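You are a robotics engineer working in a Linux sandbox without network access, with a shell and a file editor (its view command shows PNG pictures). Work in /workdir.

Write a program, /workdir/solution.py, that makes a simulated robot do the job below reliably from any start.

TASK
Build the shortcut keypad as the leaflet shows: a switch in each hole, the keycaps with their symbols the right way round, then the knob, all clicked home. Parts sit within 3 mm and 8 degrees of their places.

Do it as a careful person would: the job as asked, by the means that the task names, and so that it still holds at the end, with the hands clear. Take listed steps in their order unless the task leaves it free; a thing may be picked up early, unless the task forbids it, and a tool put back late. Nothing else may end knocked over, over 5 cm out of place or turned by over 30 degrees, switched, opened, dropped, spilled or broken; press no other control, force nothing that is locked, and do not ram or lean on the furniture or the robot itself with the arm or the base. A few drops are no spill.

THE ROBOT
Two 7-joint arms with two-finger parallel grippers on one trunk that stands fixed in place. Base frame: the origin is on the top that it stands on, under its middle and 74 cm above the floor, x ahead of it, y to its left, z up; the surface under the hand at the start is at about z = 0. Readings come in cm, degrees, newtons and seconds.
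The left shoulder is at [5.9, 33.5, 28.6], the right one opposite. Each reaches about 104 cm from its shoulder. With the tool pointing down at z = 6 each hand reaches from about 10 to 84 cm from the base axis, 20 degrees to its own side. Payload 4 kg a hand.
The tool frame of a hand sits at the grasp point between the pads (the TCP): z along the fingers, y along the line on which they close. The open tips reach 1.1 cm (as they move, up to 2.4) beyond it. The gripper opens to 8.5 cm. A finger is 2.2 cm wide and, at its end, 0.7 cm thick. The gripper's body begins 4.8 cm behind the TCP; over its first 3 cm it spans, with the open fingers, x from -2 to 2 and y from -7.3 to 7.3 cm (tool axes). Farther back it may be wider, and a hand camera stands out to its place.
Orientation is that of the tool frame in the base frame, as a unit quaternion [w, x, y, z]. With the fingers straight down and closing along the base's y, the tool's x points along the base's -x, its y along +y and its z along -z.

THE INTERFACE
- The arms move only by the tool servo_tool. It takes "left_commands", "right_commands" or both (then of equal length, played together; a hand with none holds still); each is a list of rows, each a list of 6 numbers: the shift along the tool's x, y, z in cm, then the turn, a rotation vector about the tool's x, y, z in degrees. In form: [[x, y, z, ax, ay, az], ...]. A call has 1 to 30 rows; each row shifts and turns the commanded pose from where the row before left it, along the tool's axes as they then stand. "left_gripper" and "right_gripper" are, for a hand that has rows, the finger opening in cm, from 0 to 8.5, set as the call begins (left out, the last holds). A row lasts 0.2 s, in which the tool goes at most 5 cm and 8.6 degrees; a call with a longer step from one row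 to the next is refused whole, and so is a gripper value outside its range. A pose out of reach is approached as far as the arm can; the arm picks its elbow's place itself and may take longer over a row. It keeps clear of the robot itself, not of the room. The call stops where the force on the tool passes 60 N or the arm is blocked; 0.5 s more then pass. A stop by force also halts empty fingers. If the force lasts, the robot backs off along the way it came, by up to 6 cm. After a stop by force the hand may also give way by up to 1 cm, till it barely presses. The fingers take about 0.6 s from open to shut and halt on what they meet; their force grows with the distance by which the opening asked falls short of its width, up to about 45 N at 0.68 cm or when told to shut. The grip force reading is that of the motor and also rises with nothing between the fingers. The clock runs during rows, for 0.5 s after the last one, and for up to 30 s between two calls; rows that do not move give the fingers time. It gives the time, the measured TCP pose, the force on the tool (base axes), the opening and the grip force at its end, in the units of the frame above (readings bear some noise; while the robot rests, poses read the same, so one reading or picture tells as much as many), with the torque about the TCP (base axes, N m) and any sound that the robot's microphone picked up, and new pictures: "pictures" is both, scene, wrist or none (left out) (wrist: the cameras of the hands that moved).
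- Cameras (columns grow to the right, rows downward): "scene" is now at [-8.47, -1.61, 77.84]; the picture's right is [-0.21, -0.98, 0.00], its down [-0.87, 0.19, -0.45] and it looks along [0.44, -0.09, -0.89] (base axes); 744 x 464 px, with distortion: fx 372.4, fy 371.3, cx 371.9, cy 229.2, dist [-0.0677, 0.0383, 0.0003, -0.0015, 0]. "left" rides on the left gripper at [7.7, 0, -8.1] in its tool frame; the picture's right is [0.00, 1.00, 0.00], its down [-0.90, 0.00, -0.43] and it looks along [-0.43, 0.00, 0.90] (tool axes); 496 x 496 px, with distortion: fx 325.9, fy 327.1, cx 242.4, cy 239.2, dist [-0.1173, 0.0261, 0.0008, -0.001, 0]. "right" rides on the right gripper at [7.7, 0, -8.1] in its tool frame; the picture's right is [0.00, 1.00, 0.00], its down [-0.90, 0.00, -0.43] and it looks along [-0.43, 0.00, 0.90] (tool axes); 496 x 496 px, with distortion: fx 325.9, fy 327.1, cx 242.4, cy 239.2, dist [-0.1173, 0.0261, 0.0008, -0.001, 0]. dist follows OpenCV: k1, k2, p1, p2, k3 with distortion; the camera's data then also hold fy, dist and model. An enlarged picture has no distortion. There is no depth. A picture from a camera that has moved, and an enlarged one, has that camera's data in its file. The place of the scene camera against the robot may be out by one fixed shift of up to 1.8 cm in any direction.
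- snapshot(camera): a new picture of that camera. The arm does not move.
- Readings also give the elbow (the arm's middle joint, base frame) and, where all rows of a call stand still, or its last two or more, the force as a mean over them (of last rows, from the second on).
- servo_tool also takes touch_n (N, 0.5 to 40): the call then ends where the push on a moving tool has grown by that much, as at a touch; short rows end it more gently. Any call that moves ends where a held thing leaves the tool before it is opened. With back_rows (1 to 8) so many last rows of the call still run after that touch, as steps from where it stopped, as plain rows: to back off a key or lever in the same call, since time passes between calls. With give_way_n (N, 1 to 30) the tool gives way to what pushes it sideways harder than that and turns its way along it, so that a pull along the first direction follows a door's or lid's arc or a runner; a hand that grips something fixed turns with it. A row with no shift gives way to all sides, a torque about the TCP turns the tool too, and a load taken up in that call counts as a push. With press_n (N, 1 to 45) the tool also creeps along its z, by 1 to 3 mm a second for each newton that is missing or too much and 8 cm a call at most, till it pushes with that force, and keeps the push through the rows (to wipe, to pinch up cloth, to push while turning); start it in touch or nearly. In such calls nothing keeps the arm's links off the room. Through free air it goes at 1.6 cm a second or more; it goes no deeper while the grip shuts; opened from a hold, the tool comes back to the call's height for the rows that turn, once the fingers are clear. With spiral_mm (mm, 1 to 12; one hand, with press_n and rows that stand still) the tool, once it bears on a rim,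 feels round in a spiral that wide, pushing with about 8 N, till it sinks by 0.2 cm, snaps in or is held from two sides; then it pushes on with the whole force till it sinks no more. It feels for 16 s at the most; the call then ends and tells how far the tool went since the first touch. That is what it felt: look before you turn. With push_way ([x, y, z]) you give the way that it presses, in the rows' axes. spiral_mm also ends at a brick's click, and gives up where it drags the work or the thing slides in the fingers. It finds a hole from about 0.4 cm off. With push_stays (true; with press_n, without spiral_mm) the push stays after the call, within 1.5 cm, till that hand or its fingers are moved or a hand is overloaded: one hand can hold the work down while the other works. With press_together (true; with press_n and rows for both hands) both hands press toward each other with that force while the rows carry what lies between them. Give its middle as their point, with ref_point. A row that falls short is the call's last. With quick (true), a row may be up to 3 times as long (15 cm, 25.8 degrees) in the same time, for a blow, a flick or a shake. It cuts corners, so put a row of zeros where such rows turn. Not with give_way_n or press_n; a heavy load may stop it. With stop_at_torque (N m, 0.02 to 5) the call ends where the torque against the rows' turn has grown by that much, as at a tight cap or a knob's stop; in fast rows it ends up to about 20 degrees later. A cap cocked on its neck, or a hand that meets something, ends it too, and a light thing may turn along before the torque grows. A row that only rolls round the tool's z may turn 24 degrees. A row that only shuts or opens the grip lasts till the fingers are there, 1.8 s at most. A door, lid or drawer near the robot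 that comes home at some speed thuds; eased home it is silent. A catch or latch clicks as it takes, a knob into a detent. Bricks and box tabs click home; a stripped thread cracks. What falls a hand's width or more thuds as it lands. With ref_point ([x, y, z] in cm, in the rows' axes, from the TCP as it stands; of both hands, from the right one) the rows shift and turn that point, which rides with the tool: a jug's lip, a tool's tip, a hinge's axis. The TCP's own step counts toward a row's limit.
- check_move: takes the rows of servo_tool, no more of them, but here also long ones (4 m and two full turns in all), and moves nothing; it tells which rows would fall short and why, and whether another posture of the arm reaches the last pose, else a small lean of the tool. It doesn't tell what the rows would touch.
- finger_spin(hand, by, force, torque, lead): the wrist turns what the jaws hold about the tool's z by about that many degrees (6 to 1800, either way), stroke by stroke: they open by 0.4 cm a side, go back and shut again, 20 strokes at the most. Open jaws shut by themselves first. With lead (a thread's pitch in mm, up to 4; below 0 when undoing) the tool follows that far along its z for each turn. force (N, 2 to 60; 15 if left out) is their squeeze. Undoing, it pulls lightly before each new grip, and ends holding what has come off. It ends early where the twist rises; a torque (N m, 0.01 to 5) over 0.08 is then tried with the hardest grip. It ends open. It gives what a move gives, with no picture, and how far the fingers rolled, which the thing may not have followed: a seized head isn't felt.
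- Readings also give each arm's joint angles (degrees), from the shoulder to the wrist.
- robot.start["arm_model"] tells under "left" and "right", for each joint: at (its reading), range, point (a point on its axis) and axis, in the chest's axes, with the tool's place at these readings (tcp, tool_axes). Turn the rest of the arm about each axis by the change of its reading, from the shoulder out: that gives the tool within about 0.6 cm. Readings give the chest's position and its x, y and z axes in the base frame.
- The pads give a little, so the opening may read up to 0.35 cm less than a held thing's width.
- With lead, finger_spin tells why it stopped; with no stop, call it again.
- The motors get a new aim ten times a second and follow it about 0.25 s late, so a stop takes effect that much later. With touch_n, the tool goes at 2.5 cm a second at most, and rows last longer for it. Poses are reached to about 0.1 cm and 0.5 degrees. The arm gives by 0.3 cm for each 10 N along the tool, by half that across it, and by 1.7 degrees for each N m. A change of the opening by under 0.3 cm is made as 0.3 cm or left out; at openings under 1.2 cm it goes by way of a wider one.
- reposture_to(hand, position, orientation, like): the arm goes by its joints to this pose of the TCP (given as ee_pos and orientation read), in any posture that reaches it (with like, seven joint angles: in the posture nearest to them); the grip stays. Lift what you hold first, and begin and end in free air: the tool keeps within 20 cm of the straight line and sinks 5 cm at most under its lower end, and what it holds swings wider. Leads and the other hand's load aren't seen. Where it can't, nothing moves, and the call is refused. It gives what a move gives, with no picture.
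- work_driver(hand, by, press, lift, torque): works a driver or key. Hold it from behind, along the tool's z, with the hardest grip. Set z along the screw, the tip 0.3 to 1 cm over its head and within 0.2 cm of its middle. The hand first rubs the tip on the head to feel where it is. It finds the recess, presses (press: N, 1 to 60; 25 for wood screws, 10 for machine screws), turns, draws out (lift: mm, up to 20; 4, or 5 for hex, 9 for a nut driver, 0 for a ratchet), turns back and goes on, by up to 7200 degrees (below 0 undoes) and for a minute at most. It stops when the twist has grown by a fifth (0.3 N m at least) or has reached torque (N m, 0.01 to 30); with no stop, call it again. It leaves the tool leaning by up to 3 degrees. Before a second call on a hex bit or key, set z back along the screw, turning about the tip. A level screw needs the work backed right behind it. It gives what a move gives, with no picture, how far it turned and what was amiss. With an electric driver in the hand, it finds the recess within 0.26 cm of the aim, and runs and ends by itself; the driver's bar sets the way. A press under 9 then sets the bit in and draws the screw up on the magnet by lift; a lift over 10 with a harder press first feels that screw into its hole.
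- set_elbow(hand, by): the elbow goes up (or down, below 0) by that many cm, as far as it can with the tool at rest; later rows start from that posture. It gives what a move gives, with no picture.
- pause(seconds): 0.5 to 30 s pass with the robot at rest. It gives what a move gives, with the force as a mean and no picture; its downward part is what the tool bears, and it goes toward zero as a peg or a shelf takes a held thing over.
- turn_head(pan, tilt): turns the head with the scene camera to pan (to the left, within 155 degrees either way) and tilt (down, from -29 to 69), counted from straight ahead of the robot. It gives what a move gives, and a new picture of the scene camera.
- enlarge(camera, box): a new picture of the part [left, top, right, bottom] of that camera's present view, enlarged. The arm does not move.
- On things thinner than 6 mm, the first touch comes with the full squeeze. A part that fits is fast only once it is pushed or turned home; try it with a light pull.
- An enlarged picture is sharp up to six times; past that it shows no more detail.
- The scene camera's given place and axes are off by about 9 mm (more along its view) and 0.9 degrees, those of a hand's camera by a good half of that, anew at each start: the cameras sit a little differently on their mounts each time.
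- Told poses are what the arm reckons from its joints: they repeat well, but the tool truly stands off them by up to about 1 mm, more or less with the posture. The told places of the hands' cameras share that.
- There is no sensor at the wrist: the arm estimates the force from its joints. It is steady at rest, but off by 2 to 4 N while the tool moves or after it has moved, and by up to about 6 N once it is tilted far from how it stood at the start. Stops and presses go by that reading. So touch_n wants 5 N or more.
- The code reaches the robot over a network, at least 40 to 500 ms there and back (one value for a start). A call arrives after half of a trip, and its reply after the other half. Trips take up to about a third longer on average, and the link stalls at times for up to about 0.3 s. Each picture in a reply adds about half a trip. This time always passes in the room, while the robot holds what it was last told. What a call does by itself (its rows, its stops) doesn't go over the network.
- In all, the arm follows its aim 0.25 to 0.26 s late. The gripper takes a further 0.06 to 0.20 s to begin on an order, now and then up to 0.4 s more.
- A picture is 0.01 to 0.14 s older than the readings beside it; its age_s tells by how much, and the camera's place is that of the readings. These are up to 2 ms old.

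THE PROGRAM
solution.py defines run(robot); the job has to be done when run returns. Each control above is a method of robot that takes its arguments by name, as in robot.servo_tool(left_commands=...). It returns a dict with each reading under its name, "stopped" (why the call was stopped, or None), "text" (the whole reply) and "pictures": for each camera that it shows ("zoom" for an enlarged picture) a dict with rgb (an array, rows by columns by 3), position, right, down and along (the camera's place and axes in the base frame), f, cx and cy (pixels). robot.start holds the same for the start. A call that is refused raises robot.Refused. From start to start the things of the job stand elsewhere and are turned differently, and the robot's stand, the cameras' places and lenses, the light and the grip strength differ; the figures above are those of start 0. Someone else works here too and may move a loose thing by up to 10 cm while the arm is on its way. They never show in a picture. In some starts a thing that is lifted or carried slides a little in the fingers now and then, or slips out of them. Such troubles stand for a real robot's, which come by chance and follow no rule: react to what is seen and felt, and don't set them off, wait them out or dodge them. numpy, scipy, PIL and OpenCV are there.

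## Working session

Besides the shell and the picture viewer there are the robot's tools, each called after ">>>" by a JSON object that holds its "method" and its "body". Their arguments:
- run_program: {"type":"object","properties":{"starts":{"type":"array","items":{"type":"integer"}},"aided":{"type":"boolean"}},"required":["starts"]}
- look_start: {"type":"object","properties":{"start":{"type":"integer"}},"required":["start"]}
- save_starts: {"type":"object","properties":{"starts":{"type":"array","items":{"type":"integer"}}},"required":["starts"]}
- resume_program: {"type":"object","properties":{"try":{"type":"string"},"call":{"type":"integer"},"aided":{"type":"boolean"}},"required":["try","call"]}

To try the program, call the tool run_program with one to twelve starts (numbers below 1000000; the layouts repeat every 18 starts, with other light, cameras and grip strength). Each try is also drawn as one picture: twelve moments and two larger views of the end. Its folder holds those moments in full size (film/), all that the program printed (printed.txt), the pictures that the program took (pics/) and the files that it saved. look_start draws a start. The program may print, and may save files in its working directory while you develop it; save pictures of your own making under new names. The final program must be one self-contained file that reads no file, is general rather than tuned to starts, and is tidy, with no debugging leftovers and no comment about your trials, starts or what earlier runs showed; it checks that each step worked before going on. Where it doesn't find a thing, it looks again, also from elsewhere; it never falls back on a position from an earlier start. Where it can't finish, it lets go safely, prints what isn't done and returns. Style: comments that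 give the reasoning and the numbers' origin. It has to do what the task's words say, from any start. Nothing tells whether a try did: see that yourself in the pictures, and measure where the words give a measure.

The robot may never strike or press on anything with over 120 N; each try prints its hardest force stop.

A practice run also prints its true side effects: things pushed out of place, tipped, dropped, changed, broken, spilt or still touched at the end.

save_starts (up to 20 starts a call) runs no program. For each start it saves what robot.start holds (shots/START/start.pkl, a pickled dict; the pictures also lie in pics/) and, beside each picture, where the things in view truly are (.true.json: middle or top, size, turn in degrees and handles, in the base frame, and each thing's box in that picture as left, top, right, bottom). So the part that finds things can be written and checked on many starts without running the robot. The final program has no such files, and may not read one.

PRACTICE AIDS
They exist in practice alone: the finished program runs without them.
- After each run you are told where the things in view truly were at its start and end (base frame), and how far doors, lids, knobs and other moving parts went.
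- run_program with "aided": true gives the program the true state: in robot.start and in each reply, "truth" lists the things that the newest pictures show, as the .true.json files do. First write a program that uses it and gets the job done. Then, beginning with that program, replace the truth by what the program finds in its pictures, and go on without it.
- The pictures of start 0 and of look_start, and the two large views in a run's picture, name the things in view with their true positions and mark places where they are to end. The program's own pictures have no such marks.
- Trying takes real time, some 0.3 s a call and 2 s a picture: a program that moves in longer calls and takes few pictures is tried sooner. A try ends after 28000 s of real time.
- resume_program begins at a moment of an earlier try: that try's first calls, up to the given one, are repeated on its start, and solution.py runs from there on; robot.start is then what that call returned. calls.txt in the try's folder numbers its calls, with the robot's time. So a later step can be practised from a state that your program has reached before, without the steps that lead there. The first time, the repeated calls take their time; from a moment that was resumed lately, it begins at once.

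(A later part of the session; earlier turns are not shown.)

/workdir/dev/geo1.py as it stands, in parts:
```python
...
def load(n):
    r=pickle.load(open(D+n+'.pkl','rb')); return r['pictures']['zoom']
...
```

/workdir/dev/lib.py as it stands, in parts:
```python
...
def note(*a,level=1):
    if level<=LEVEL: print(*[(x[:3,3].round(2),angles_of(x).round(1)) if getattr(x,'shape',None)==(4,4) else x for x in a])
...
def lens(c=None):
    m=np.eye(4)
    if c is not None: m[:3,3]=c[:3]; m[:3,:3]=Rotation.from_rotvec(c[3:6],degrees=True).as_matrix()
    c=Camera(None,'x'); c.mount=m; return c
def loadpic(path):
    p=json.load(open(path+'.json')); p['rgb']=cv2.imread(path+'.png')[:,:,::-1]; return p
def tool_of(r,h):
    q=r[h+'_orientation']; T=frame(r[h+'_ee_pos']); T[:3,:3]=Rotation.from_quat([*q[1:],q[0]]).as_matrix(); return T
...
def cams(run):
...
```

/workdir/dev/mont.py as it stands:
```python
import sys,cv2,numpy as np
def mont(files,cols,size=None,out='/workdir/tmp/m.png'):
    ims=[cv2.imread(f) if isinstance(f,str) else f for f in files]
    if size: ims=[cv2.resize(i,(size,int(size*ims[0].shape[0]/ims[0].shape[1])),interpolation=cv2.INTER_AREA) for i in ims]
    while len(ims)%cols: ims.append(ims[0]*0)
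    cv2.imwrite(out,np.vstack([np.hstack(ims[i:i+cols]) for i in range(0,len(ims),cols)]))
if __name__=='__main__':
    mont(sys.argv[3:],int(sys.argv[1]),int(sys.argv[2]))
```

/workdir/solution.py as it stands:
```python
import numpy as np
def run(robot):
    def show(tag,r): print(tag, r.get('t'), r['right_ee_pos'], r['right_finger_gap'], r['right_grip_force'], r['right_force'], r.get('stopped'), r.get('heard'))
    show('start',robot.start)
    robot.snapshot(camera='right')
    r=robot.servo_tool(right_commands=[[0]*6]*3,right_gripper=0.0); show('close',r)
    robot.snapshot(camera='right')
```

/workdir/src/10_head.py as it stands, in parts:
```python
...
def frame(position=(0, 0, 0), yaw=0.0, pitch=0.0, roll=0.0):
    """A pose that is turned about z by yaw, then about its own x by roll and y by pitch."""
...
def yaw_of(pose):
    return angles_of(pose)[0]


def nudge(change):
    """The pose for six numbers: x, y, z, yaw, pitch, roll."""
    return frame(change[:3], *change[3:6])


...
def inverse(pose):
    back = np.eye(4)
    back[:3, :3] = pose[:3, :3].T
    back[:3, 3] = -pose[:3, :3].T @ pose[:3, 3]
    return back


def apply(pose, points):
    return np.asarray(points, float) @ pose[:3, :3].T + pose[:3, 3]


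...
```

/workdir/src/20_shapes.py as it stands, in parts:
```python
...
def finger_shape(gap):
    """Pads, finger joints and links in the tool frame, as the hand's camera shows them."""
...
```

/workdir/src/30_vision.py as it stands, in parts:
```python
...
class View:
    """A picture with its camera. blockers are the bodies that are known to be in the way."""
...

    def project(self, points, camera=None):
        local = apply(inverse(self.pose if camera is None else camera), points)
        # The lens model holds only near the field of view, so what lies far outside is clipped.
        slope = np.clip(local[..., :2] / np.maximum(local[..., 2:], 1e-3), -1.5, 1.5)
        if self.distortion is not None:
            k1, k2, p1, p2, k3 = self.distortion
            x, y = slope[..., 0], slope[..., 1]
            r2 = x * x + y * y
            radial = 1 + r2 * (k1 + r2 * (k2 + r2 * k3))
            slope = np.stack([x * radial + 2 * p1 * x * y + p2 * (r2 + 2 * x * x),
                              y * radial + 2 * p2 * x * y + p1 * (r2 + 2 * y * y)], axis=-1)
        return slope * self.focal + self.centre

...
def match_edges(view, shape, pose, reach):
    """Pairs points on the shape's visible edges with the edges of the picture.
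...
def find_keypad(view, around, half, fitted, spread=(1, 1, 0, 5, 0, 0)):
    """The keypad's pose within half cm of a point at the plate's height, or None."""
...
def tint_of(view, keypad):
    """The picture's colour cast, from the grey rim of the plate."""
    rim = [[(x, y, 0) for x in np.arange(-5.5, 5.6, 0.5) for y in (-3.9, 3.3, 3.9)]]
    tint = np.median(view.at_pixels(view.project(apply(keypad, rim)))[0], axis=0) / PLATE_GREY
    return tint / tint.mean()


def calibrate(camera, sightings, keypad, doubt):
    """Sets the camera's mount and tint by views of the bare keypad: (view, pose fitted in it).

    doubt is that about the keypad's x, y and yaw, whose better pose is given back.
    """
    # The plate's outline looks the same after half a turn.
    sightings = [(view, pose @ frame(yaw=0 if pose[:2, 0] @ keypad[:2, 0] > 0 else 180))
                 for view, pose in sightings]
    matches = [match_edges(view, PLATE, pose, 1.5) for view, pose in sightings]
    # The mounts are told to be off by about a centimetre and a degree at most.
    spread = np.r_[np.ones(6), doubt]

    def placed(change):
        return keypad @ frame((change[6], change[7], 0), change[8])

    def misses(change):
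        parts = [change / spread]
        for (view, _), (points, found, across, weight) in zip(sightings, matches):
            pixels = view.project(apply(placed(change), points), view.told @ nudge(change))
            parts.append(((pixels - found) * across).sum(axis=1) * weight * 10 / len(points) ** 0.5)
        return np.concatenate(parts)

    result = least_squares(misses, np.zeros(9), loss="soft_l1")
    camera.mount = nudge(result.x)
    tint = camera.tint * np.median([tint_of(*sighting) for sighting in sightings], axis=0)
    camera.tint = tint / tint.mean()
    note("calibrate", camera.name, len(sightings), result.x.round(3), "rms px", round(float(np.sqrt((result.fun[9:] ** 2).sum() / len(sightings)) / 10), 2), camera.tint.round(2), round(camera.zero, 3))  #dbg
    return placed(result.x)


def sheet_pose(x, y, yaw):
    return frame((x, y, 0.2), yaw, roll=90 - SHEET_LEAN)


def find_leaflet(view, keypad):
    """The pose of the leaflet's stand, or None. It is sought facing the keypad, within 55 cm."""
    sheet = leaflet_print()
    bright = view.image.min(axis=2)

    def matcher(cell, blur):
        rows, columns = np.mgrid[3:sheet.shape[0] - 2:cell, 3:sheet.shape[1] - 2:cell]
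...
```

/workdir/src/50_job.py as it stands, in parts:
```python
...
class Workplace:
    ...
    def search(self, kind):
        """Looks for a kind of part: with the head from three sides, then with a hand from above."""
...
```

View /workdir/tmp/m.png

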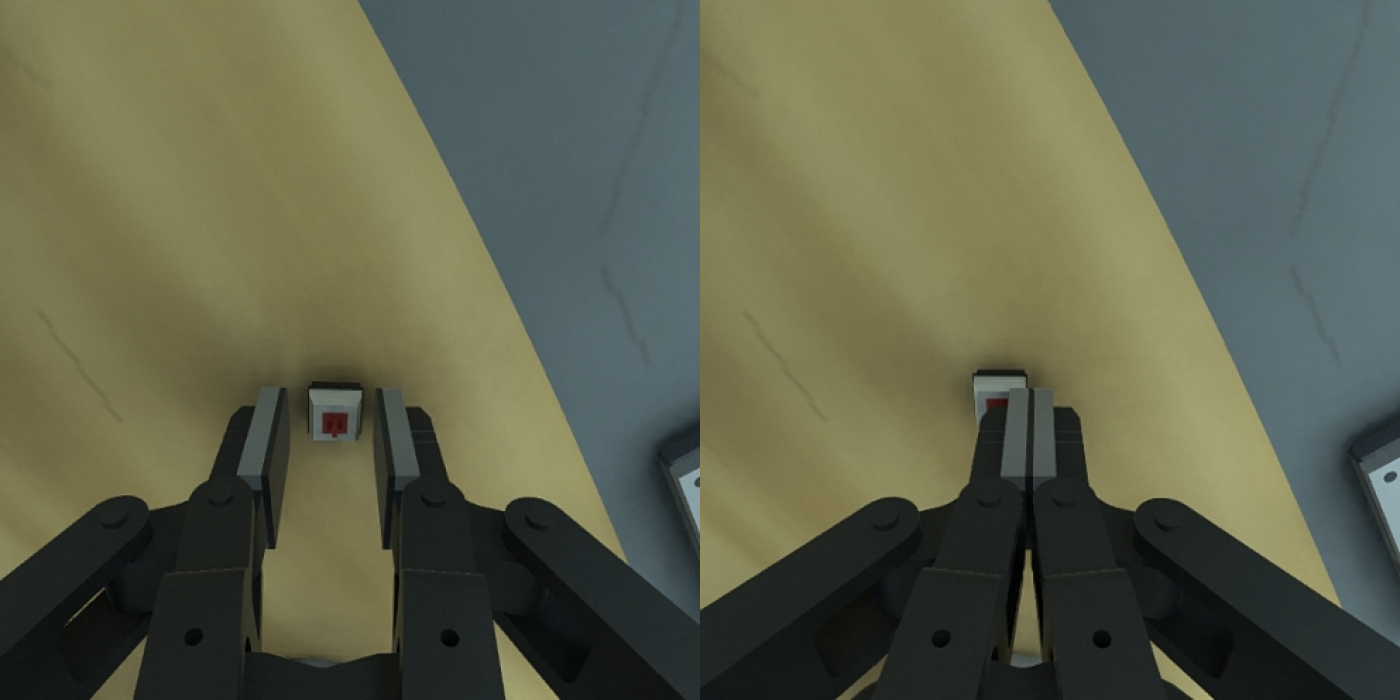

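```bash
cd /workdir && cat > tmp/exp_head.py <<'EOF'
import numpy as np, json
from scipy.spatial.transform import Rotation
LOG=open('log.txt','w')
def P(*a): print(*a,file=LOG,flush=True)
class H:
    def __init__(s,robot,name): s.robot=robot; s.n=name; s.r=dict(robot.start); s.R0=s.R()
    def g(s,k): return s.r[s.n+'_'+k]
    def R(s): return Rotation.from_quat(np.roll(s.g('orientation'),-1)).as_matrix()
    def p(s): return np.array(s.g('ee_pos'))
    def servo(s,rows,gap=None,**o):
        o[s.n+'_commands']=rows
        if gap is not None: o[s.n+'_gripper']=gap
        r=s.robot.servo_tool(**o); s.r.update(r); return r
    def to(s,p,tol=0.03,n=5):
        for _ in range(n):
            d=np.array(p)-s.p()
            if np.abs(d).max()<tol: break
            k=int(np.linalg.norm(d)/4)+1
            s.servo([[*(s.R().T@d/k).tolist(),*(Rotation.from_matrix(s.R().T@s.R0).as_rotvec(degrees=True)/k).tolist()]]*k+[[0]*6])
    def sink(s,depth,f,step=.1):
        k=int(np.ceil(depth/step)); return s.servo([[*(s.R().T@np.array([0,0,-depth/k])).tolist(),0,0,0]]*k,touch_n=f)
    def show(s,tag): P(tag,s.g('ee_pos'),'gap',s.g('finger_gap'),s.g('grip_force'),s.g('force'),s.r.get('heard'),str(s.r.get('stopped'))[:90])
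    def zoom(s): s.robot.enlarge(camera=s.n,box=[180,230,300,350])
EOF
cat tmp/exp_head.py - > solution.py <<'EOF'
def run(robot):
    h=H(robot,'right'); p0=h.p(); h.show('start')
    h.sink(1.2,6); h.show('bench'); z0=h.p()[2]
    for tip,cmd in [(0.15,0),(0.3,0),(0.42,0),(0.52,1.3),(0.58,1.25),(0.64,1.25),(0.7,1.25),(0.76,1.25),(0.82,1.25),(0.9,1.25)]:
        h.to([p0[0],p0[1],z0+tip+0.02]); h.show('at %.2f'%(h.p()[2]-z0-.02))
        h.servo([[0]*6]*3,cmd); h.show('   closed %.2f'%cmd); h.zoom()
        h.servo([[0]*6]*3,2.45)
EOF
```

```text
(no output)
```

>>> {"method": "resume_program", "body": {"try": "010_start0", "call": 266}}

```text
start 0: the program ran to its end; ended at 379 s after 58 calls; force stops 0; side effects: none; picture: runs/012_start0/film.png
truly, at the start (base frame, cm): shortcut keypad middle [23.8, 0.8, 1.5], turned 93.0 degrees; key mechanism middle [24.6, 13.2, 0.8], turned -131.0 degrees; key mechanism middle [41.3, 22.2, 0.8], turned -110.0 degrees; key mechanism middle [36.6, 8.7, 0.8], turned -99.0 degrees; key mechanism middle [30.4, 18.4, 0.8], turned 95.0 degrees; key mechanism middle [7.3, 14.6, 0.8], turned 55.0 degrees; key mechanism middle [24.6, 22.3, 0.8], turned 50.0 degrees; key mechanism middle [11.2, 15.0, 0.8], turned -124.0 degrees; key mechanism middle [39.6, 14.4, 0.8], turned -4.0 degrees; key mechanism middle [27.9, 35.8, 0.8], turned -140.0 degrees; red keycap middle [36.6, -21.2, 0.6], turned -140.0 degrees; green keycap middle [23.4, -24.2, 0.6], turned 91.0 degrees; yellow keycap middle [33.1, -10.2, 0.6], turned 1.0 degrees; black keycap middle [32.5, -0.5, 0.6], turned -78.0 degrees; blue keycap middle [37.0, 0.6, 0.6], turned -71.0 degrees; white keycap middle [48.2, -19.1, 0.6], turned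 148.0 degrees
truly, at the end (base frame, cm): shortcut keypad middle [23.8, 0.8, 1.5], turned 93.0 degrees; key mechanism middle [21.8, 5.5, 1.9], turned -177.0 degrees; key mechanism middle [21.9, 3.1, 1.9], turned -87.0 degrees; key mechanism middle [22.2, -1.7, 1.9], turned -86.0 degrees; key mechanism middle [22.1, 0.7, 1.9], turned 93.0 degrees; key mechanism middle [25.7, -3.9, 1.9], turned 93.0 degrees; key mechanism middle [24.6, 22.3, 0.8], turned 50.0 degrees; key mechanism middle [11.1, 15.0, 0.8], turned -122.0 degrees; key mechanism middle [22.3, -4.1, 1.9], turned 3.0 degrees; key mechanism middle [27.9, 35.8, 0.8], turned -140.0 degrees; red keycap middle [36.6, -21.2, 0.6], turned -140.0 degrees; green keycap middle [23.4, -24.2, 0.6], turned 91.0 degrees; yellow keycap middle [33.1, -10.2, 0.6], turned 1.0 degrees; black keycap middle [32.5, -0.5, 0.6], turned -78.0 degrees; blue keycap middle [37.0, 0.6, 0.6], turned -71.0 degrees; orange keycap middle [22.3, -15.2, 0.6], turned 18.0 degrees
```

```bash
cd /workdir && cat runs/012_start0/log.txt; grep calibrate runs/010_start0/log.txt;  python dev/mont.py 5 300 $(ls runs/012_start0/pics/*zoom.png | tail -10)
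```

```text
start [11.12, 14.98, 3.14] gap 2.4 0.1 [-0.6, 0.4, 0.7] None None
bench [11.09, 15.04, 2.37] gap 2.4 0.4 [-2.3, 1.8, 2.1] None stopped in row 10 (right hand): the force on the tool changed by as much as was asked; the
at 0.15 [11.1, 14.96, 2.54] gap 2.4 0.0 [-1.2, 1.1, -0.9] None None
   closed 0.00 [11.09, 14.97, 2.56] gap 1.57 45.0 [-1.0, 0.6, -0.2] None None
at 0.25 [11.13, 15.02, 2.64] gap 2.4 0.0 [-0.2, 2.0, -0.1] None None
   closed 0.00 [11.12, 15.06, 2.78] gap 1.57 45.3 [0.2, 1.4, 1.4] None None
at 0.50 [11.12, 15.01, 2.89] gap 2.53 0.1 [1.2, 1.6, -0.4] None None
   closed 0.00 [11.12, 15.01, 2.91] gap 1.44 45.2 [0.2, 1.8, -1.1] None None
at 0.51 [11.12, 15.01, 2.9] gap 2.4 0.1 [0.9, 1.2, -1.2] None None
   closed 1.30 [11.12, 15.01, 2.92] gap 1.44 17.1 [0.3, 0.1, 1.9] None None
at 0.60 [11.12, 14.97, 2.99] gap 2.48 0.0 [0.3, 1.2, -1.1] None None
   closed 1.25 [11.12, 14.97, 2.98] gap 1.44 16.6 [0.2, 1.1, -1.0] None None
at 0.66 [11.11, 14.96, 3.05] gap 2.43 0.2 [-0.8, 1.6, -1.4] None None
   closed 1.25 [11.11, 14.96, 3.06] gap 1.44 17.2 [-0.8, 1.4, -1.3] None None
at 0.65 [11.11, 14.93, 3.04] gap 2.43 0.2 [-0.5, 1.5, -0.7] None None
   closed 1.25 [11.11, 14.93, 3.04] gap 1.44 17.3 [-0.5, 1.5, -0.6] None None
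at 0.75 [11.21, 14.93, 3.14] gap 2.43 0.1 [1.1, 1.9, 0.3] None None
   closed 1.25 [11.21, 14.98, 3.27] gap 1.31 12.0 [1.2, 1.1, 2.2] None None
at 0.79 [11.09, 14.98, 3.18] gap 2.43 0.0 [1.5, -0.4, -0.4] None None
   closed 1.25 [11.09, 14.99, 3.21] gap 1.36 4.4 [1.2, 1.2, 1.0] None None
at 0.91 [11.12, 14.97, 3.3] gap 2.4 0.2 [0.9, 0.8, -1.1] None None
   closed 1.25 [11.12, 14.97, 3.29] gap 1.28 1.4 [0.9, 1.0, -1.1] None None
   53  calibrate left 5 [ 0.575 -0.072 -0.658  1.039 -0.515  0.379 -0.569  0.199 -1.066] rms px 0.36 [1.01 1.01 0.98] 0.04
   85  calibrate right 5 [ 0.165  0.3   -0.182 -0.405  0.557  0.308 -0.27  -0.292  0.647] rms px 0.22 [0.92 1.04 1.04] 0.05
   92  calibrate scene 1 [-0.234 -0.078  1.52   0.155  0.571 -0.521 -0.     0.     0.005] rms px 0.18 [0.99 1.02 0.99] 0.0
```

View /workdir/tmp/m.png

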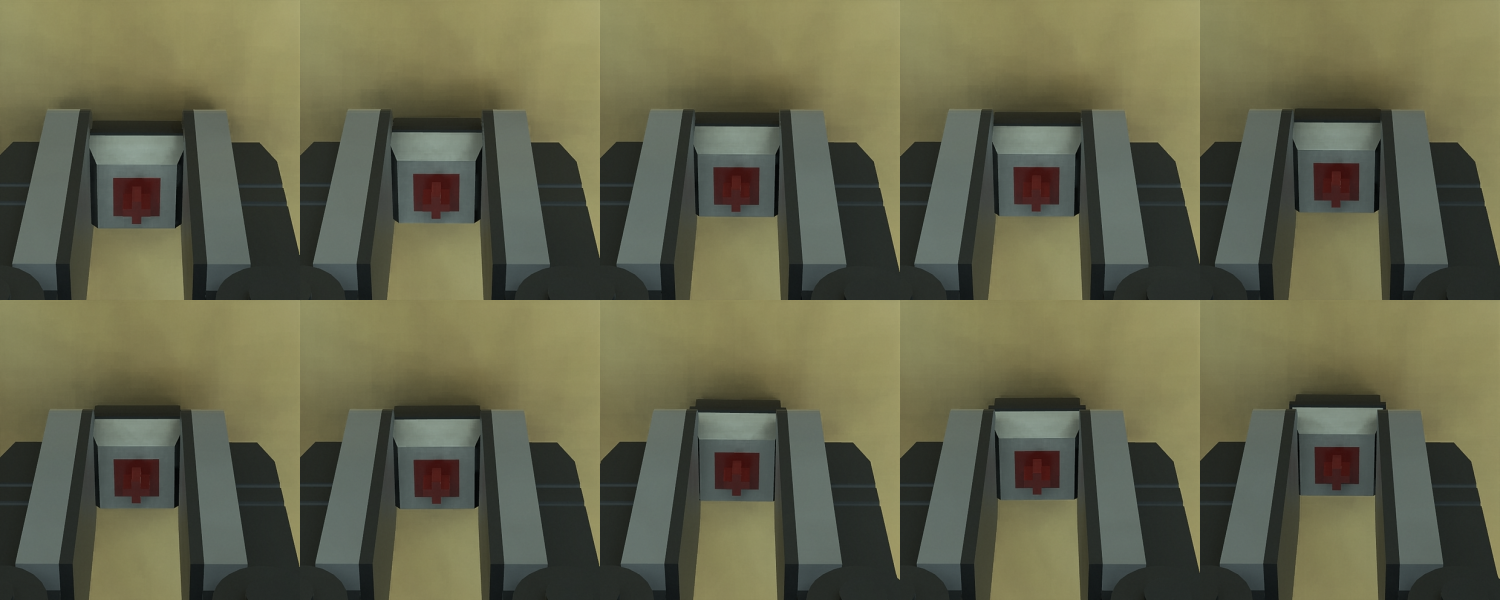

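```bash
cd /workdir && grep -hE "hover|touch \[|pressed|held \[|home\?" runs/010_start1/log.txt | cut -c1-150 | head -70; grep -B9 -m2 "hover" runs/010_start1/log.txt | cut -c1-100
```

```text
  119    held [-0.079  0.072  3.044] [-179.7    0.2   -0.3] moved [-0.09  0.07  0.04] 0.77 1.44
  128    hover [0.02 0.01 0.64] [ 0.2 -0.4 -0.3]
  130    touch [0.04 0.01 0.37] [ 0.2 -0.4 -0.3] [0.5, 0.2, 1.8]
  132    held [-0.09   0.035  3.022] [-179.8    0.3   -0. ] moved [-0.01 -0.04 -0.02] 0.76 1.44
  135    hover [0.01 0.01 0.67] [0.1 0.1 0.2]
  137    touch [0.03 0.03 0.4 ] [-0.   0.1  0.2] [-0.1, 0.0, 1.6]
  138    held [-0.089  0.046  3.01 ] [-179.8    0.4   -0.1] moved [ 0.    0.01 -0.01] 0.79 1.44
  141    hover [-0.02 -0.01  0.76] [0.  0.1 0.2]
  145    touch [-0.06  0.02  0.07] [0.  0.1 0.2] [-0.1, -0.4, 1.5]
  148    pressed True [-0.08  0.01 -0.03] [-0.2, -0.9, 1.3] 1.44
  151    home? switch [ 0.    0.01 -0.  ] -0.5 (1.0, 1.0, [0.96])
  162    held [-0.053  0.053  3.076] [-179.8    0.2    0.3] moved [-0.01 -0.01  0.03] 0.79 1.4
  167    hover [ 0.02 -0.01  0.69] [ 0.2 -0.   0. ]
  170    touch [-0.03 -0.02  0.08] [-0.3 -0.   0. ] [0.1, 0.6, 1.3]
  174    pressed True [-0.05 -0.01 -0.04] [-0.1, -0.1, 1.0] 1.4
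  177    home? switch [ 0.01  0.   -0.  ] -0.3 (1.0, 1.0, [0.96])
  189    held [-0.106  0.09   3.068] [-89.9   0.3   0.3] moved [-0.09  0.1   0.07] 0.79 1.44
  192    hover [0.01 0.   0.68] [-0.2  0.1  0. ]
  196    touch [-0.04 -0.01  0.03] [-0.2  0.1  0. ] [-0.3, -1.1, 1.3]
  200    pressed True [-0.02 -0.05 -0.1 ] [-0.4, -1.3, 1.0] 1.44
  202    home? switch [ 0.    0.01 -0.  ] -0.2 (1.0, 1.0, [0.95])
  215    held [-0.035  0.034  2.996] [-89.7  -0.2   0.6] moved [-0.02  0.    0.03] 0.77 1.44
  221    hover [-0.02 -0.    0.72] [ 0.  -0.3 -0.2]
  225    touch [-0.02 -0.    0.09] [ 0.  -0.3 -0.2] [0.1, 0.5, 2.1]
  229    pressed True [-0.04  0.03 -0.03] [-0.3, -0.1, 1.7] 1.44
  231    home? switch [ 0.  0. -0.] -0.2 (1.0, 1.0, [0.95])
  244    held [-0.029  0.043  3.074] [-179.9    0.7    0.3] moved [-0.05  0.03  0.02] 0.73 1.4
  248    hover [-0.03  0.01  0.69] [-0.3  0.  -0.2]
  251    touch [-0.05 -0.01  0.08] [-0.3  0.  -0.2] [-1.3, -0.6, 2.1]
  256    pressed True [-0.05 -0.04 -0.05] [-1.1, -1.3, 2.0] 1.4
  259    home? switch [ 0.01  0.   -0.  ] -0.1 (1.0, 0.97, [0.96])
  270    held [-0.018  0.048  3.057] [-89.8   0.2   0.4] moved [-0.03  0.1   0.03] 0.8 1.4
  279    hover [0.01 0.01 0.7 ] [-0.1 -0.1 -0.1]
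  282    touch [-0.02  0.03  0.07] [-0.1 -0.1 -0.1] [0.9, 0.7, 1.9]
  286    pressed True [-0.04 -0.   -0.04] [0.2, 0.2, 2.1] 1.4
  290    home? switch [ 0.01  0.01 -0.  ] -0.2 (1.0, 1.0, [0.96])
  302    held [0.017 0.045 3.012] [-89.9   0.1  -0.1] moved [-0.05  0.06  0.01] 0.76 1.4
  305    hover [-0.02 -0.01  0.71] [ 0.3 -0.1 -0.1]
  309    touch [-0.02  0.02  0.11] [ 0.3 -0.1 -0.1] [0.6, -0.4, 2.4]
  313    pressed True [-0.05 -0.01  0.  ] [0.2, -0.8, 2.5] 1.4
  316    home? switch [ 0.    0.01 -0.  ] -0.2 (1.0, 0.97, [0.95])
  331    held [-0.118  0.121  3.062] [-89.9   0.1   0.7] moved [-0.15  0.14  0.04] 0.67 1.44
  339    hover [ 0.06 -0.04  0.75] [-0.  -0.2  0.1]
  343    touch [ 0.01 -0.02  0.07] [-0.  -0.2  0.1] [1.8, 0.2, 1.7]
  347    pressed True [-0.02 -0.02 -0.06] [0.8, 0.8, 0.8] 1.4
  350    home? switch [ 0.01 -0.   -0.  ] -0.1 (1.0, 1.0, [0.96])
  403    held [ 0.377 -0.108  2.531] [-178.5    3.8   -2.3] moved [ 0.41 -0.02 -0.55] 0.29 1.4
  428    held [0.115 0.141 2.786] [-177.4    2.3   -3.2] moved [ 0.1   0.18 -0.23] 0.47 1.44
  434    hover [-0.02  0.    0.76] [-0.1  0.2  0.2]
  437    touch [-0.04 -0.02  0.14] [-0.1  0.2  0. ] [2.0, 0.9, 1.9]
  443    pressed True [-0.05 -0.01 -0.01] [1.7, 1.6, 1.3] 1.44
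  446    home? switch [0. 0. 0.] -0.0 (1.0, 0.0, [0.22])
  117~   travel right (38.89 -3.36 7.41 | 177.4 180.0 0.0) 1 [31.2, 30.5, -0.8, 116.7, 0.6, 32.9, -3
  119    held [-0.079  0.072  3.044] [-179.7    0.2   -0.3] moved [-0.09  0.07  0.04] 0.77 1.44
  120    keypad fit (43.63 -5.23 1.62 | -2.6 0.0 -0.0) 0.95 0.95
  121~    settle [-0.07 -0.07  0.31] [ 0.1  0.3 -0.2]
  122~    settle [ 0.01  0.08 -0.07] [ 0.1 -0.2  0. ]
  123~    settle [ 0.   -0.05  0.05] [ 0.1 -0.2  0. ]
  124~    settle [0.06 0.09 0.03] [-0.1  0.2  0.1]
  126~    settle [-0.07 -0.02 -0.07] [-0.1  0.2  0.1]
  127~    settle [ 0.04 -0.03  0.05] [-0.1  0.2  0.1]
  128    hover [0.02 0.01 0.64] [ 0.2 -0.4 -0.3]
  130~    sink 7 4.53 [0.5, 0.2, 1.8] None stopped in row 8 (right hand): the force on the tool chan
  130    touch [0.04 0.01 0.37] [ 0.2 -0.4 -0.3] [0.5, 0.2, 1.8]
  132    held [-0.09   0.035  3.022] [-179.8    0.3   -0. ] moved [-0.01 -0.04 -0.02] 0.76 1.44
  133    keypad fit (43.63 -5.23 1.64 | -2.6 0.0 -0.0) 0.94 0.94
  134~    settle [-0.05 -0.02  0.35] [-0.   0.1  0.2]
  135~    settle [ 0.01  0.01 -0.03] [0.1 0.1 0.2]
  135    hover [0.01 0.01 0.67] [0.1 0.1 0.2]
```

```bash
cd /workdir && grep -l spiral runs/*/solution.py; ls runs; cat dev/t6.py; cat runs/008_start0/printed.txt | cut -c1-200 | head -50
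```

```text
002_start0
003_start0
003_start1
003_start2
003_start3
003_start4
003_start5
003_start6
003_start7
003_start8
004_start0
005_start0
006_start0
007_start0
008_start0
009_start0
009_start1
010_start0
010_start1
011_start0
012_start0
exec(open('dev/lib.py').read())
def tool_from(v,run,h):
    st=int(run.split('start')[1])
    p0=loadpic(run+f'/pics/000_{h}'); s=pickle.load(open(f'shots/{st%18}/start.pkl','rb'))
    return v.told@inverse(View(s['pictures'][h],lens()).told)@tool_of(s,h)
if __name__=='__main__':
  for run,h,ids in (('runs/010_start0','left',(21,25,28,32,35)),('runs/009_start0','left',None),('runs/010_start1','left',None)):
    C=cams(run); cam=lens(); cam.zero=C[h].zero; S=[]
    for f in sorted(glob.glob(run+f'/pics/*_{h}.png'))[2:7]:
        v=View(loadpic(f[:-4]),cam); v.blockers=[(finger_shape(0),tool_from(v,run,h))]
        p=find_keypad(v,C['K'][:3,3],2,[],(1,1,1,5,1,1)); S.append((v,p))
    note(calibrate(cam,S,frame((*S[0][1][:2,3],1.6),yaw_of(S[0][1])),(2,2,5)))
```

```bash
cd /workdir && ls runs/010_start1/pics/*zoom.png | tail -16 | xargs -n1 basename | tr '\n' ' '; python dev/mont.py 6 260 $(ls runs/010_start1/pics/*zoom.png | sed -n '11,22p') $(ls runs/010_start0/pics/*zoom.png | sed -n '11,16p')
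```

```text
888_zoom.png 889_zoom.png 890_zoom.png 891_zoom.png 892_zoom.png 893_zoom.png 894_zoom.png 896_zoom.png 897_zoom.png 898_zoom.png 899_zoom.png 900_zoom.png 901_zoom.png 902_zoom.png 903_zoom.png 904_zoom.png 
```

View /workdir/tmp/m.png

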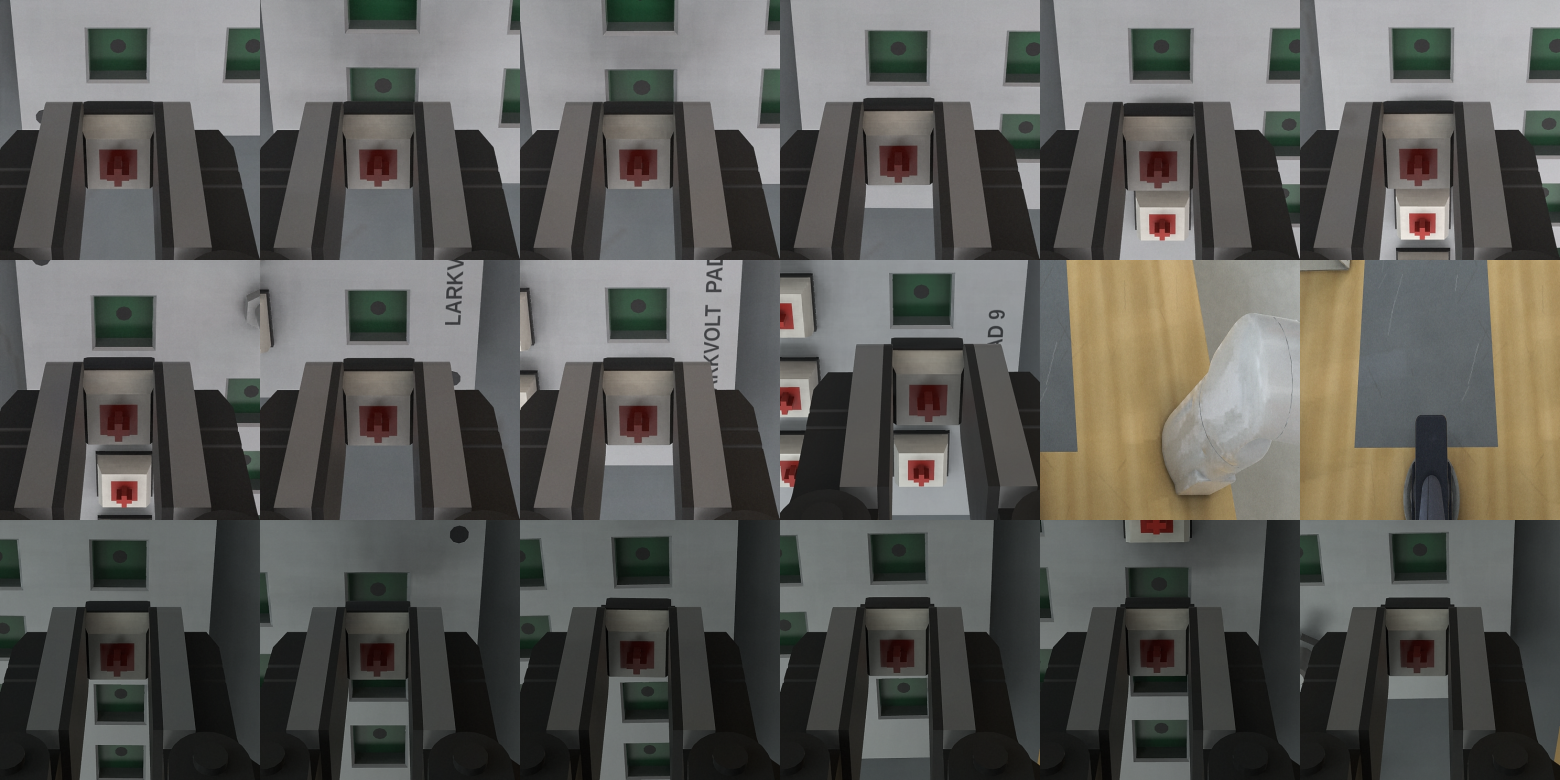

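```bash
cd /workdir && python - <<'EOF'
import re
p='src/30_vision.py'; s=open(p).read()
a=s.index('def calibrate('); b=s.index('def sheet_pose')
s=s[:a]+'''def calibrate(camera, sightings, keypad, doubt):
    """Sets the camera's mount and tint by views of the bare keypad: (view, pose fitted in it).

    doubt is that about the keypad's x, y and yaw. Gives the keypad's better pose, and the
    share of its edges that the views then confirm.
    """
    # The plate's outline looks the same after half a turn.
    sightings = [(view, pose @ frame(yaw=0 if pose[:2, 0] @ keypad[:2, 0] > 0 else 180))
                 for view, pose in sightings]
    # The mounts are told to be off by about a centimetre and a degree at most.
    change, spread = np.zeros(9), np.r_[np.ones(6), doubt]

    def placed(trial):
        return keypad @ frame((trial[6], trial[7], 0), trial[8])

    def misses(trial, view, points, found, across):
        pixels = view.project(apply(placed(trial), points), view.told @ nudge(trial))
        return ((pixels - found) * across).sum(axis=1)

    def all_misses(trial):
        return np.concatenate([trial / spread] + [
            misses(trial, view, *match) * weight * 10 / len(weight) ** 0.5
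            for view, *match, weight in matches])

    for reach in (1.5, 6, 3, 2):
        matches = [(view, *match_edges(view, PLATE, pose, reach)) for view, pose in sightings]
        matches = [match for match in matches if len(match[-1])]
        change = least_squares(all_misses, change, loss="soft_l1").x
        camera.mount = nudge(change)
        # From here on the edges are sought where all the views together put them.
        sightings = [(view.remounted(camera.mount), placed(change)) for view, _ in sightings]
    support = np.mean([np.mean((np.abs(misses(change, view, *match)) < 1.5) & (weight > 0.15))
                       for view, *match, weight in matches])
    tint = camera.tint * np.median([tint_of(*sighting) for sighting in sightings], axis=0)
    camera.tint = tint / tint.mean()
    note("calibrate", camera.name, len(sightings), change.round(3), "rms px", round(float(np.sqrt((all_misses(change)[9:] ** 2).sum() / len(sightings)) / 10), 2), camera.tint.round(2), round(camera.zero, 3), round(support, 2))  #dbg
    return placed(change), support


'''+s[b:]
s=s.replace('''    def project(self, points, camera=None):''','''    def remounted(self, mount):
        other = copy.copy(self)
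        other.pose = self.told @ mount
        other.eye = other.pose[:3, 3]
        return other

    def project(self, points, camera=None):''')
open(p,'w').write(s)
EOF
cat > dev/t6.py <<'EOF'
exec(open('dev/lib.py').read())
def tool_from(v,run,h):
    st=int(run.split('start')[1])
    s=pickle.load(open(f'shots/{st%18}/start.pkl','rb'))
    return v.told@inverse(View(s['pictures'][h],lens()).told)@tool_of(s,h)
if __name__=='__main__':
  for run in sys.argv[1:]:
   for h in ('left','right'):
    C=cams(run); cam=lens(); cam.zero=C[h].zero; S=[]
    for f in [f for f in sorted(glob.glob(run+f'/pics/*_{h}.png')) if '/000_' not in f][1:6]:
        v=View(loadpic(f[:-4]),cam); v.blockers=[(finger_shape(0),tool_from(v,run,h))]
        LEVEL=0; p=find_keypad(v,C['K'][:3,3],2,[],(1,1,1,5,1,1)); LEVEL=1
        if p is not None: S.append((v,p))
    K,_=calibrate(cam,S,frame((*S[0][1][:2,3],1.6),yaw_of(S[0][1])),(2,2,5))
    T=tool_from(S[0][0],run,h); v=S[0][0].remounted(cam.mount)
    note('   ',run,h,K,'tip px',v.project(apply(T,(1.1,0,2.34))).round(1))
EOF
python dev/t6.py runs/009_start0 runs/010_start0 runs/009_start1 runs/010_start1
```

```text
calibrate x 5 [ 0.387 -0.277 -0.637  0.135 -0.004 -0.264 -0.587  0.135 -0.114] rms px 0.36 [1.01 1.01 0.98] 0.04 0.97
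    runs/009_start0 left (array([23.83,  0.9 ,  1.6 ]), array([93.3, -0. ,  0. ])) tip px [230.1 281.8]Traceback (most recent call last):
  File "/workdir/dev/t6.py", line 9, in <module>
    C=cams(run); cam=lens(); cam.zero=C[h].zero; S=[]
                                      ~^^^
KeyError: 'right'
```

```bash
cd /workdir && sed -i "s/    C=cams(run); cam=lens(); cam.zero=C\[h\].zero; S=\[\]/    C=cams(run)\n    if h not in C: continue\n    cam=lens(); cam.zero=C[h].zero; S=[]/" dev/t6.py && python dev/t6.py runs/010_start0 runs/009_start1 runs/010_start1; grep -h calibrate runs/0{09,10}_start*/log.txt
```

```text
calibrate x 5 [ 0.552 -0.101 -0.664  0.897 -0.447  0.289 -0.584  0.177 -0.939] rms px 0.46 [1.01 1.01 0.98] 0.04 0.97
    runs/010_start0 left (array([23.81,  0.91,  1.6 ]), array([92.5, -0. ,  0. ])) tip px [229.  280.7]
calibrate x 5 [ 0.161  0.307 -0.181 -0.411  0.571  0.333 -0.245 -0.226  0.627] rms px 0.24 [0.92 1.04 1.04] 0.05 0.96
    runs/010_start0 right (array([23.7 ,  0.81,  1.6 ]), array([93.7, -0. ,  0. ])) tip px [235.  272.8]
calibrate x 5 [-0.486 -0.106  0.631  0.394  0.291 -0.188  0.261  0.203  2.643] rms px 0.22 [1.01 1.   0.99] 0.04 0.97
    runs/009_start1 left (array([43.41, -5.41,  1.6 ]), array([-2.8, -0. ,  0. ])) tip px [258.  283.3]
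calibrate x 5 [-0.481 -0.053  0.615  0.219  0.224 -0.062  0.127  0.476 -0.123] rms px 0.31 [1.01 1.   0.99] 0.05 0.95
    runs/010_start1 left (array([43.42, -5.4 ,  1.6 ]), array([-2.7, -0. ,  0. ])) tip px [258.  282.5]
calibrate x 5 [ 0.254 -0.235  0.759  0.028  0.029 -0.215  0.035 -0.309  0.026] rms px 0.31 [1.03 0.99 0.98] 0.05 0.97
    runs/010_start1 right (array([43.6 , -5.26,  1.6 ]), array([-2.6, -0. ,  0. ])) tip px [235.  281.5]
   59  calibrate left 5 [ 0.378 -0.283 -0.636  0.115  0.021 -0.285 -0.563  0.179 -0.111] rms px 0.31 [1.01 1.01 0.98] 0.04
   72  calibrate scene 1 [-0.447 -0.154  1.594  0.462  0.717 -0.497 -0.     0.     0.009] rms px 0.17 [0.99 1.01 0.99] 0.0
   58  calibrate left 5 [-0.485 -0.104  0.632  0.398  0.288 -0.175  0.031  0.413 -0.402] rms px 0.26 [1.01 1.   0.99] 0.04
   71  calibrate scene 1 [-0.165  0.842 -0.126  0.539 -0.656 -1.145  0.    -0.     0.002] rms px 0.2 [1.01 1.   0.99] 0.0
   53  calibrate left 5 [ 0.575 -0.072 -0.658  1.039 -0.515  0.379 -0.569  0.199 -1.066] rms px 0.36 [1.01 1.01 0.98] 0.04
   85  calibrate right 5 [ 0.165  0.3   -0.182 -0.405  0.557  0.308 -0.27  -0.292  0.647] rms px 0.22 [0.92 1.04 1.04] 0.05
   92  calibrate scene 1 [-0.234 -0.078  1.52   0.155  0.571 -0.521 -0.     0.     0.005] rms px 0.18 [0.99 1.02 0.99] 0.0
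   52  calibrate left 5 [-0.486 -0.077  0.577 -0.054  0.177 -0.152  0.068  0.443 -0.048] rms px 1.15 [1.01 1.   0.99] 0.05
   84  calibrate right 5 [ 0.255 -0.243  0.748  0.034  0.058 -0.24   0.007 -0.389 -0.001] rms px 1.04 [1.03 0.99 0.98] 0.05
   89  calibrate scene 1 [-0.072  0.711 -0.03   0.299 -0.792 -1.138  0.    -0.    -0.001] rms px 0.18 [1.01 1.   0.99] 0.0
```

```bash
cd /workdir && python - <<'EOF'
import re,numpy as np
P=[]
for f in ('runs/010_start0/log.txt','runs/010_start1/log.txt'):
    prev=None
    for l in open(f):
        m=re.search(r'settle \[(.*?)\]',l)
        if m:
            e=np.array(m[1].split(),float)
            if prev is not None and np.abs(prev).max()<0.2 and np.abs(e).max()<.3: P.append((-prev,e-prev))
            prev=e
        else: prev=None
P=np.array(P); print(len(P))
for ax in range(3):
    c,r=P[:,0,ax],P[:,1,ax]
    print(ax,'gain',(c@r)/(c@c),'res',np.std(r-c*(c@r)/(c@c)))
    for lo,hi in ((0,.015),(.015,.035),(.035,.065),(.065,.2)):
        m=(abs(c)>=lo)&(abs(c)<hi); print('   ',lo,m.sum(),np.round(np.sort(r[m]*np.where(c[m]<0,-1,1)),2))
EOF
```

```text
48
0 gain 1.333063864187551 res 0.037102263613238054
    0 11 [-0.02 -0.02 -0.01  0.    0.    0.01  0.01  0.02  0.04  0.06  0.07]
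    0.015 8 [ 0.   -0.    0.01  0.02  0.02  0.02  0.02  0.12]
    0.035 17 [-0.01 -0.    0.    0.01  0.02  0.02  0.04  0.09  0.09  0.09  0.1   0.1
  0.1   0.11  0.12  0.13  0.13]
    0.065 12 [0.01 0.09 0.09 0.09 0.1  0.11 0.11 0.11 0.13 0.13 0.13 0.14]
1 gain 1.3507148864592096 res 0.03767391344807855
    0 6 [-0.06 -0.01  0.    0.01  0.01  0.06]
    0.015 17 [-0.03 -0.02 -0.01 -0.01 -0.01 -0.    0.01  0.01  0.02  0.03  0.03  0.03
  0.04  0.05  0.07  0.08  0.09]
    0.035 16 [0.   0.01 0.03 0.03 0.03 0.04 0.06 0.07 0.09 0.09 0.1  0.11 0.11 0.12
 0.14 0.15]
    0.065 9 [0.01 0.09 0.11 0.11 0.12 0.13 0.13 0.15 0.17]
2 gain 1.3145161290322585 res 0.02990163657189775
    0 16 [-0.02 -0.02 -0.02 -0.02 -0.01 -0.01 -0.01  0.   -0.    0.01  0.01  0.01
  0.01  0.02  0.02  0.03]
    0.015 19 [-0.01 -0.01 -0.01 -0.    0.    0.    0.01  0.01  0.01  0.02  0.02  0.02
  0.02  0.02  0.04  0.07  0.08  0.09  0.1 ]
    0.035 8 [-0.01  0.02  0.06  0.07  0.08  0.08  0.12  0.13]
    0.065 5 [0.08 0.11 0.11 0.12 0.12]
```

```bash
cd /workdir && cat tmp/exp_head.py - > solution.py <<'EOF'
def run(robot):
    rng=np.random.default_rng(1)
    for name in ('left','right'):
        h=H(robot,name); p0=h.p(); Rb=h.R0.copy()
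        def mv(d,n=1,**o): h.servo([[*(h.R().T@np.array(d)/n).tolist(),0,0,0]]*n,**o)
        for rep in range(6):
            h.R0=Rotation.from_euler('z',rng.uniform(-6,6),degrees=True).as_matrix()@Rb
            for mode in ('static','g4','g7','g10'):
                T=p0+np.r_[rng.uniform(-4,4,2),-8]
                h.to(T+[0,0,2.5],n=1); h.to(T+[.3,-.2,2.5],n=1); h.to(T+[0,0,2.5],n=1)
                E=[]
                if mode=='static':
                    mv(T+[0,0,.3]-h.p(),5,touch_n=12)
                    for k in range(4):
                        e=h.p()-T; E.append(e[:2])
                        if np.linalg.norm(e[:2])>.035: h.servo([[*(h.R().T@np.r_[-.55*e[:2],0]).tolist(),0,0,0],[0]*6])
                    mv([0,0,-.4],4,touch_n=12)
                else:
                    g=int(mode[1:])/10
                    mv(T+[0,0,.9]-h.p(),4,touch_n=12)
                    for k in range(3):
                        e=h.p()-T; E.append(e[:2]); mv(np.r_[-g*e[:2],-.2],2,touch_n=12)
                    e=h.p()-T; E.append(e[:2]); mv(np.r_[-g*e[:2],-.4],4,touch_n=12)
                E.append((h.p()-T)[:2])
                P(mode,*np.linalg.norm(E,axis=1).round(3))
        h.to(p0,n=1)
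EOF
```

```text
(no output)
```

>>> {"method": "run_program", "body": {"starts": [2], "aided": true}}

```text
start 2: the program ran to its end; ended at 491 s after 379 calls; force stops 0; side effects: none; picture: runs/013_start2/film.png
truly, at the start (base frame, cm): shortcut keypad middle [50.1, -8.1, 1.5], turned 6.0 degrees; key mechanism middle [32.8, -7.4, 0.8], turned 4.0 degrees; key mechanism middle [39.1, -13.8, 0.8], turned 157.0 degrees; key mechanism middle [20.8, -16.3, 0.8], turned -81.0 degrees; key mechanism middle [47.4, 3.9, 0.8], turned 176.0 degrees; key mechanism middle [42.9, 7.3, 0.8], turned -92.0 degrees; key mechanism middle [28.3, -10.8, 0.8], turned -165.0 degrees; key mechanism middle [54.7, 0.8, 0.8], turned -40.0 degrees; key mechanism middle [29.5, -0.7, 0.8], turned -142.0 degrees; key mechanism middle [27.9, -5.3, 0.8], turned 87.0 degrees; red keycap middle [63.3, 3.0, 0.6], turned -59.0 degrees; green keycap middle [76.6, -16.4, 0.6], turned 167.0 degrees; yellow keycap middle [68.5, -0.9, 0.6], turned -17.0 degrees; black keycap middle [50.3, -29.0, 0.6], turned 151.0 degrees; blue keycap middle [61.6, -18.5, 0.6], turned -51.0 degrees; white keycap middle [75.3, -9.1, 0.6], turned -64.0 degrees
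truly, at the end (base frame, cm): shortcut keypad middle [50.1, -8.1, 1.5], turned 6.0 degrees; key mechanism middle [32.8, -7.4, 0.8], turned 4.0 degrees; key mechanism middle [39.1, -13.8, 0.8], turned 157.0 degrees; key mechanism middle [20.8, -16.3, 0.8], turned -81.0 degrees; key mechanism middle [47.4, 3.9, 0.8], turned 176.0 degrees; key mechanism middle [42.9, 7.3, 0.8], turned -92.0 degrees; key mechanism middle [28.3, -10.8, 0.8], turned -165.0 degrees; key mechanism middle [54.7, 0.8, 0.8], turned -40.0 degrees; key mechanism middle [29.5, -0.7, 0.8], turned -142.0 degrees; key mechanism middle [27.9, -5.3, 0.8], turned 87.0 degrees; red keycap middle [63.3, 3.0, 0.6], turned -59.0 degrees; green keycap middle [76.6, -16.4, 0.6], turned 167.0 degrees; yellow keycap middle [68.5, -0.9, 0.6], turned -17.0 degrees; black keycap middle [50.3, -29.0, 0.6], turned 151.0 degrees; blue keycap middle [61.6, -18.5, 0.6], turned -51.0 degrees; white keycap middle [75.3, -9.1, 0.6], turned -64.0 degrees
```

```bash
cd /workdir && python - <<'EOF'
import numpy as np,collections
D=collections.defaultdict(list)
for l in open('runs/013_start2/log.txt'): w=l.split(); D[w[0]].append(list(map(float,w[1:])))
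for k,v in D.items(): v=np.array(v); print(k,len(v),'rms',np.sqrt((v**2).mean(0)).round(3),'max',v.max(0).round(2))
EOF
```

```text
static 12 rms [0.05  0.045 0.044 0.039 0.058] max [0.1  0.08 0.08 0.08 0.13]
g4 12 rms [0.053 0.06  0.056 0.037 0.058] max [0.09 0.11 0.12 0.07 0.15]
g7 12 rms [0.049 0.052 0.052 0.046 0.069] max [0.08 0.09 0.1  0.11 0.17]
g10 12 rms [0.062 0.066 0.062 0.054 0.066] max [0.13 0.1  0.12 0.1  0.18]
```

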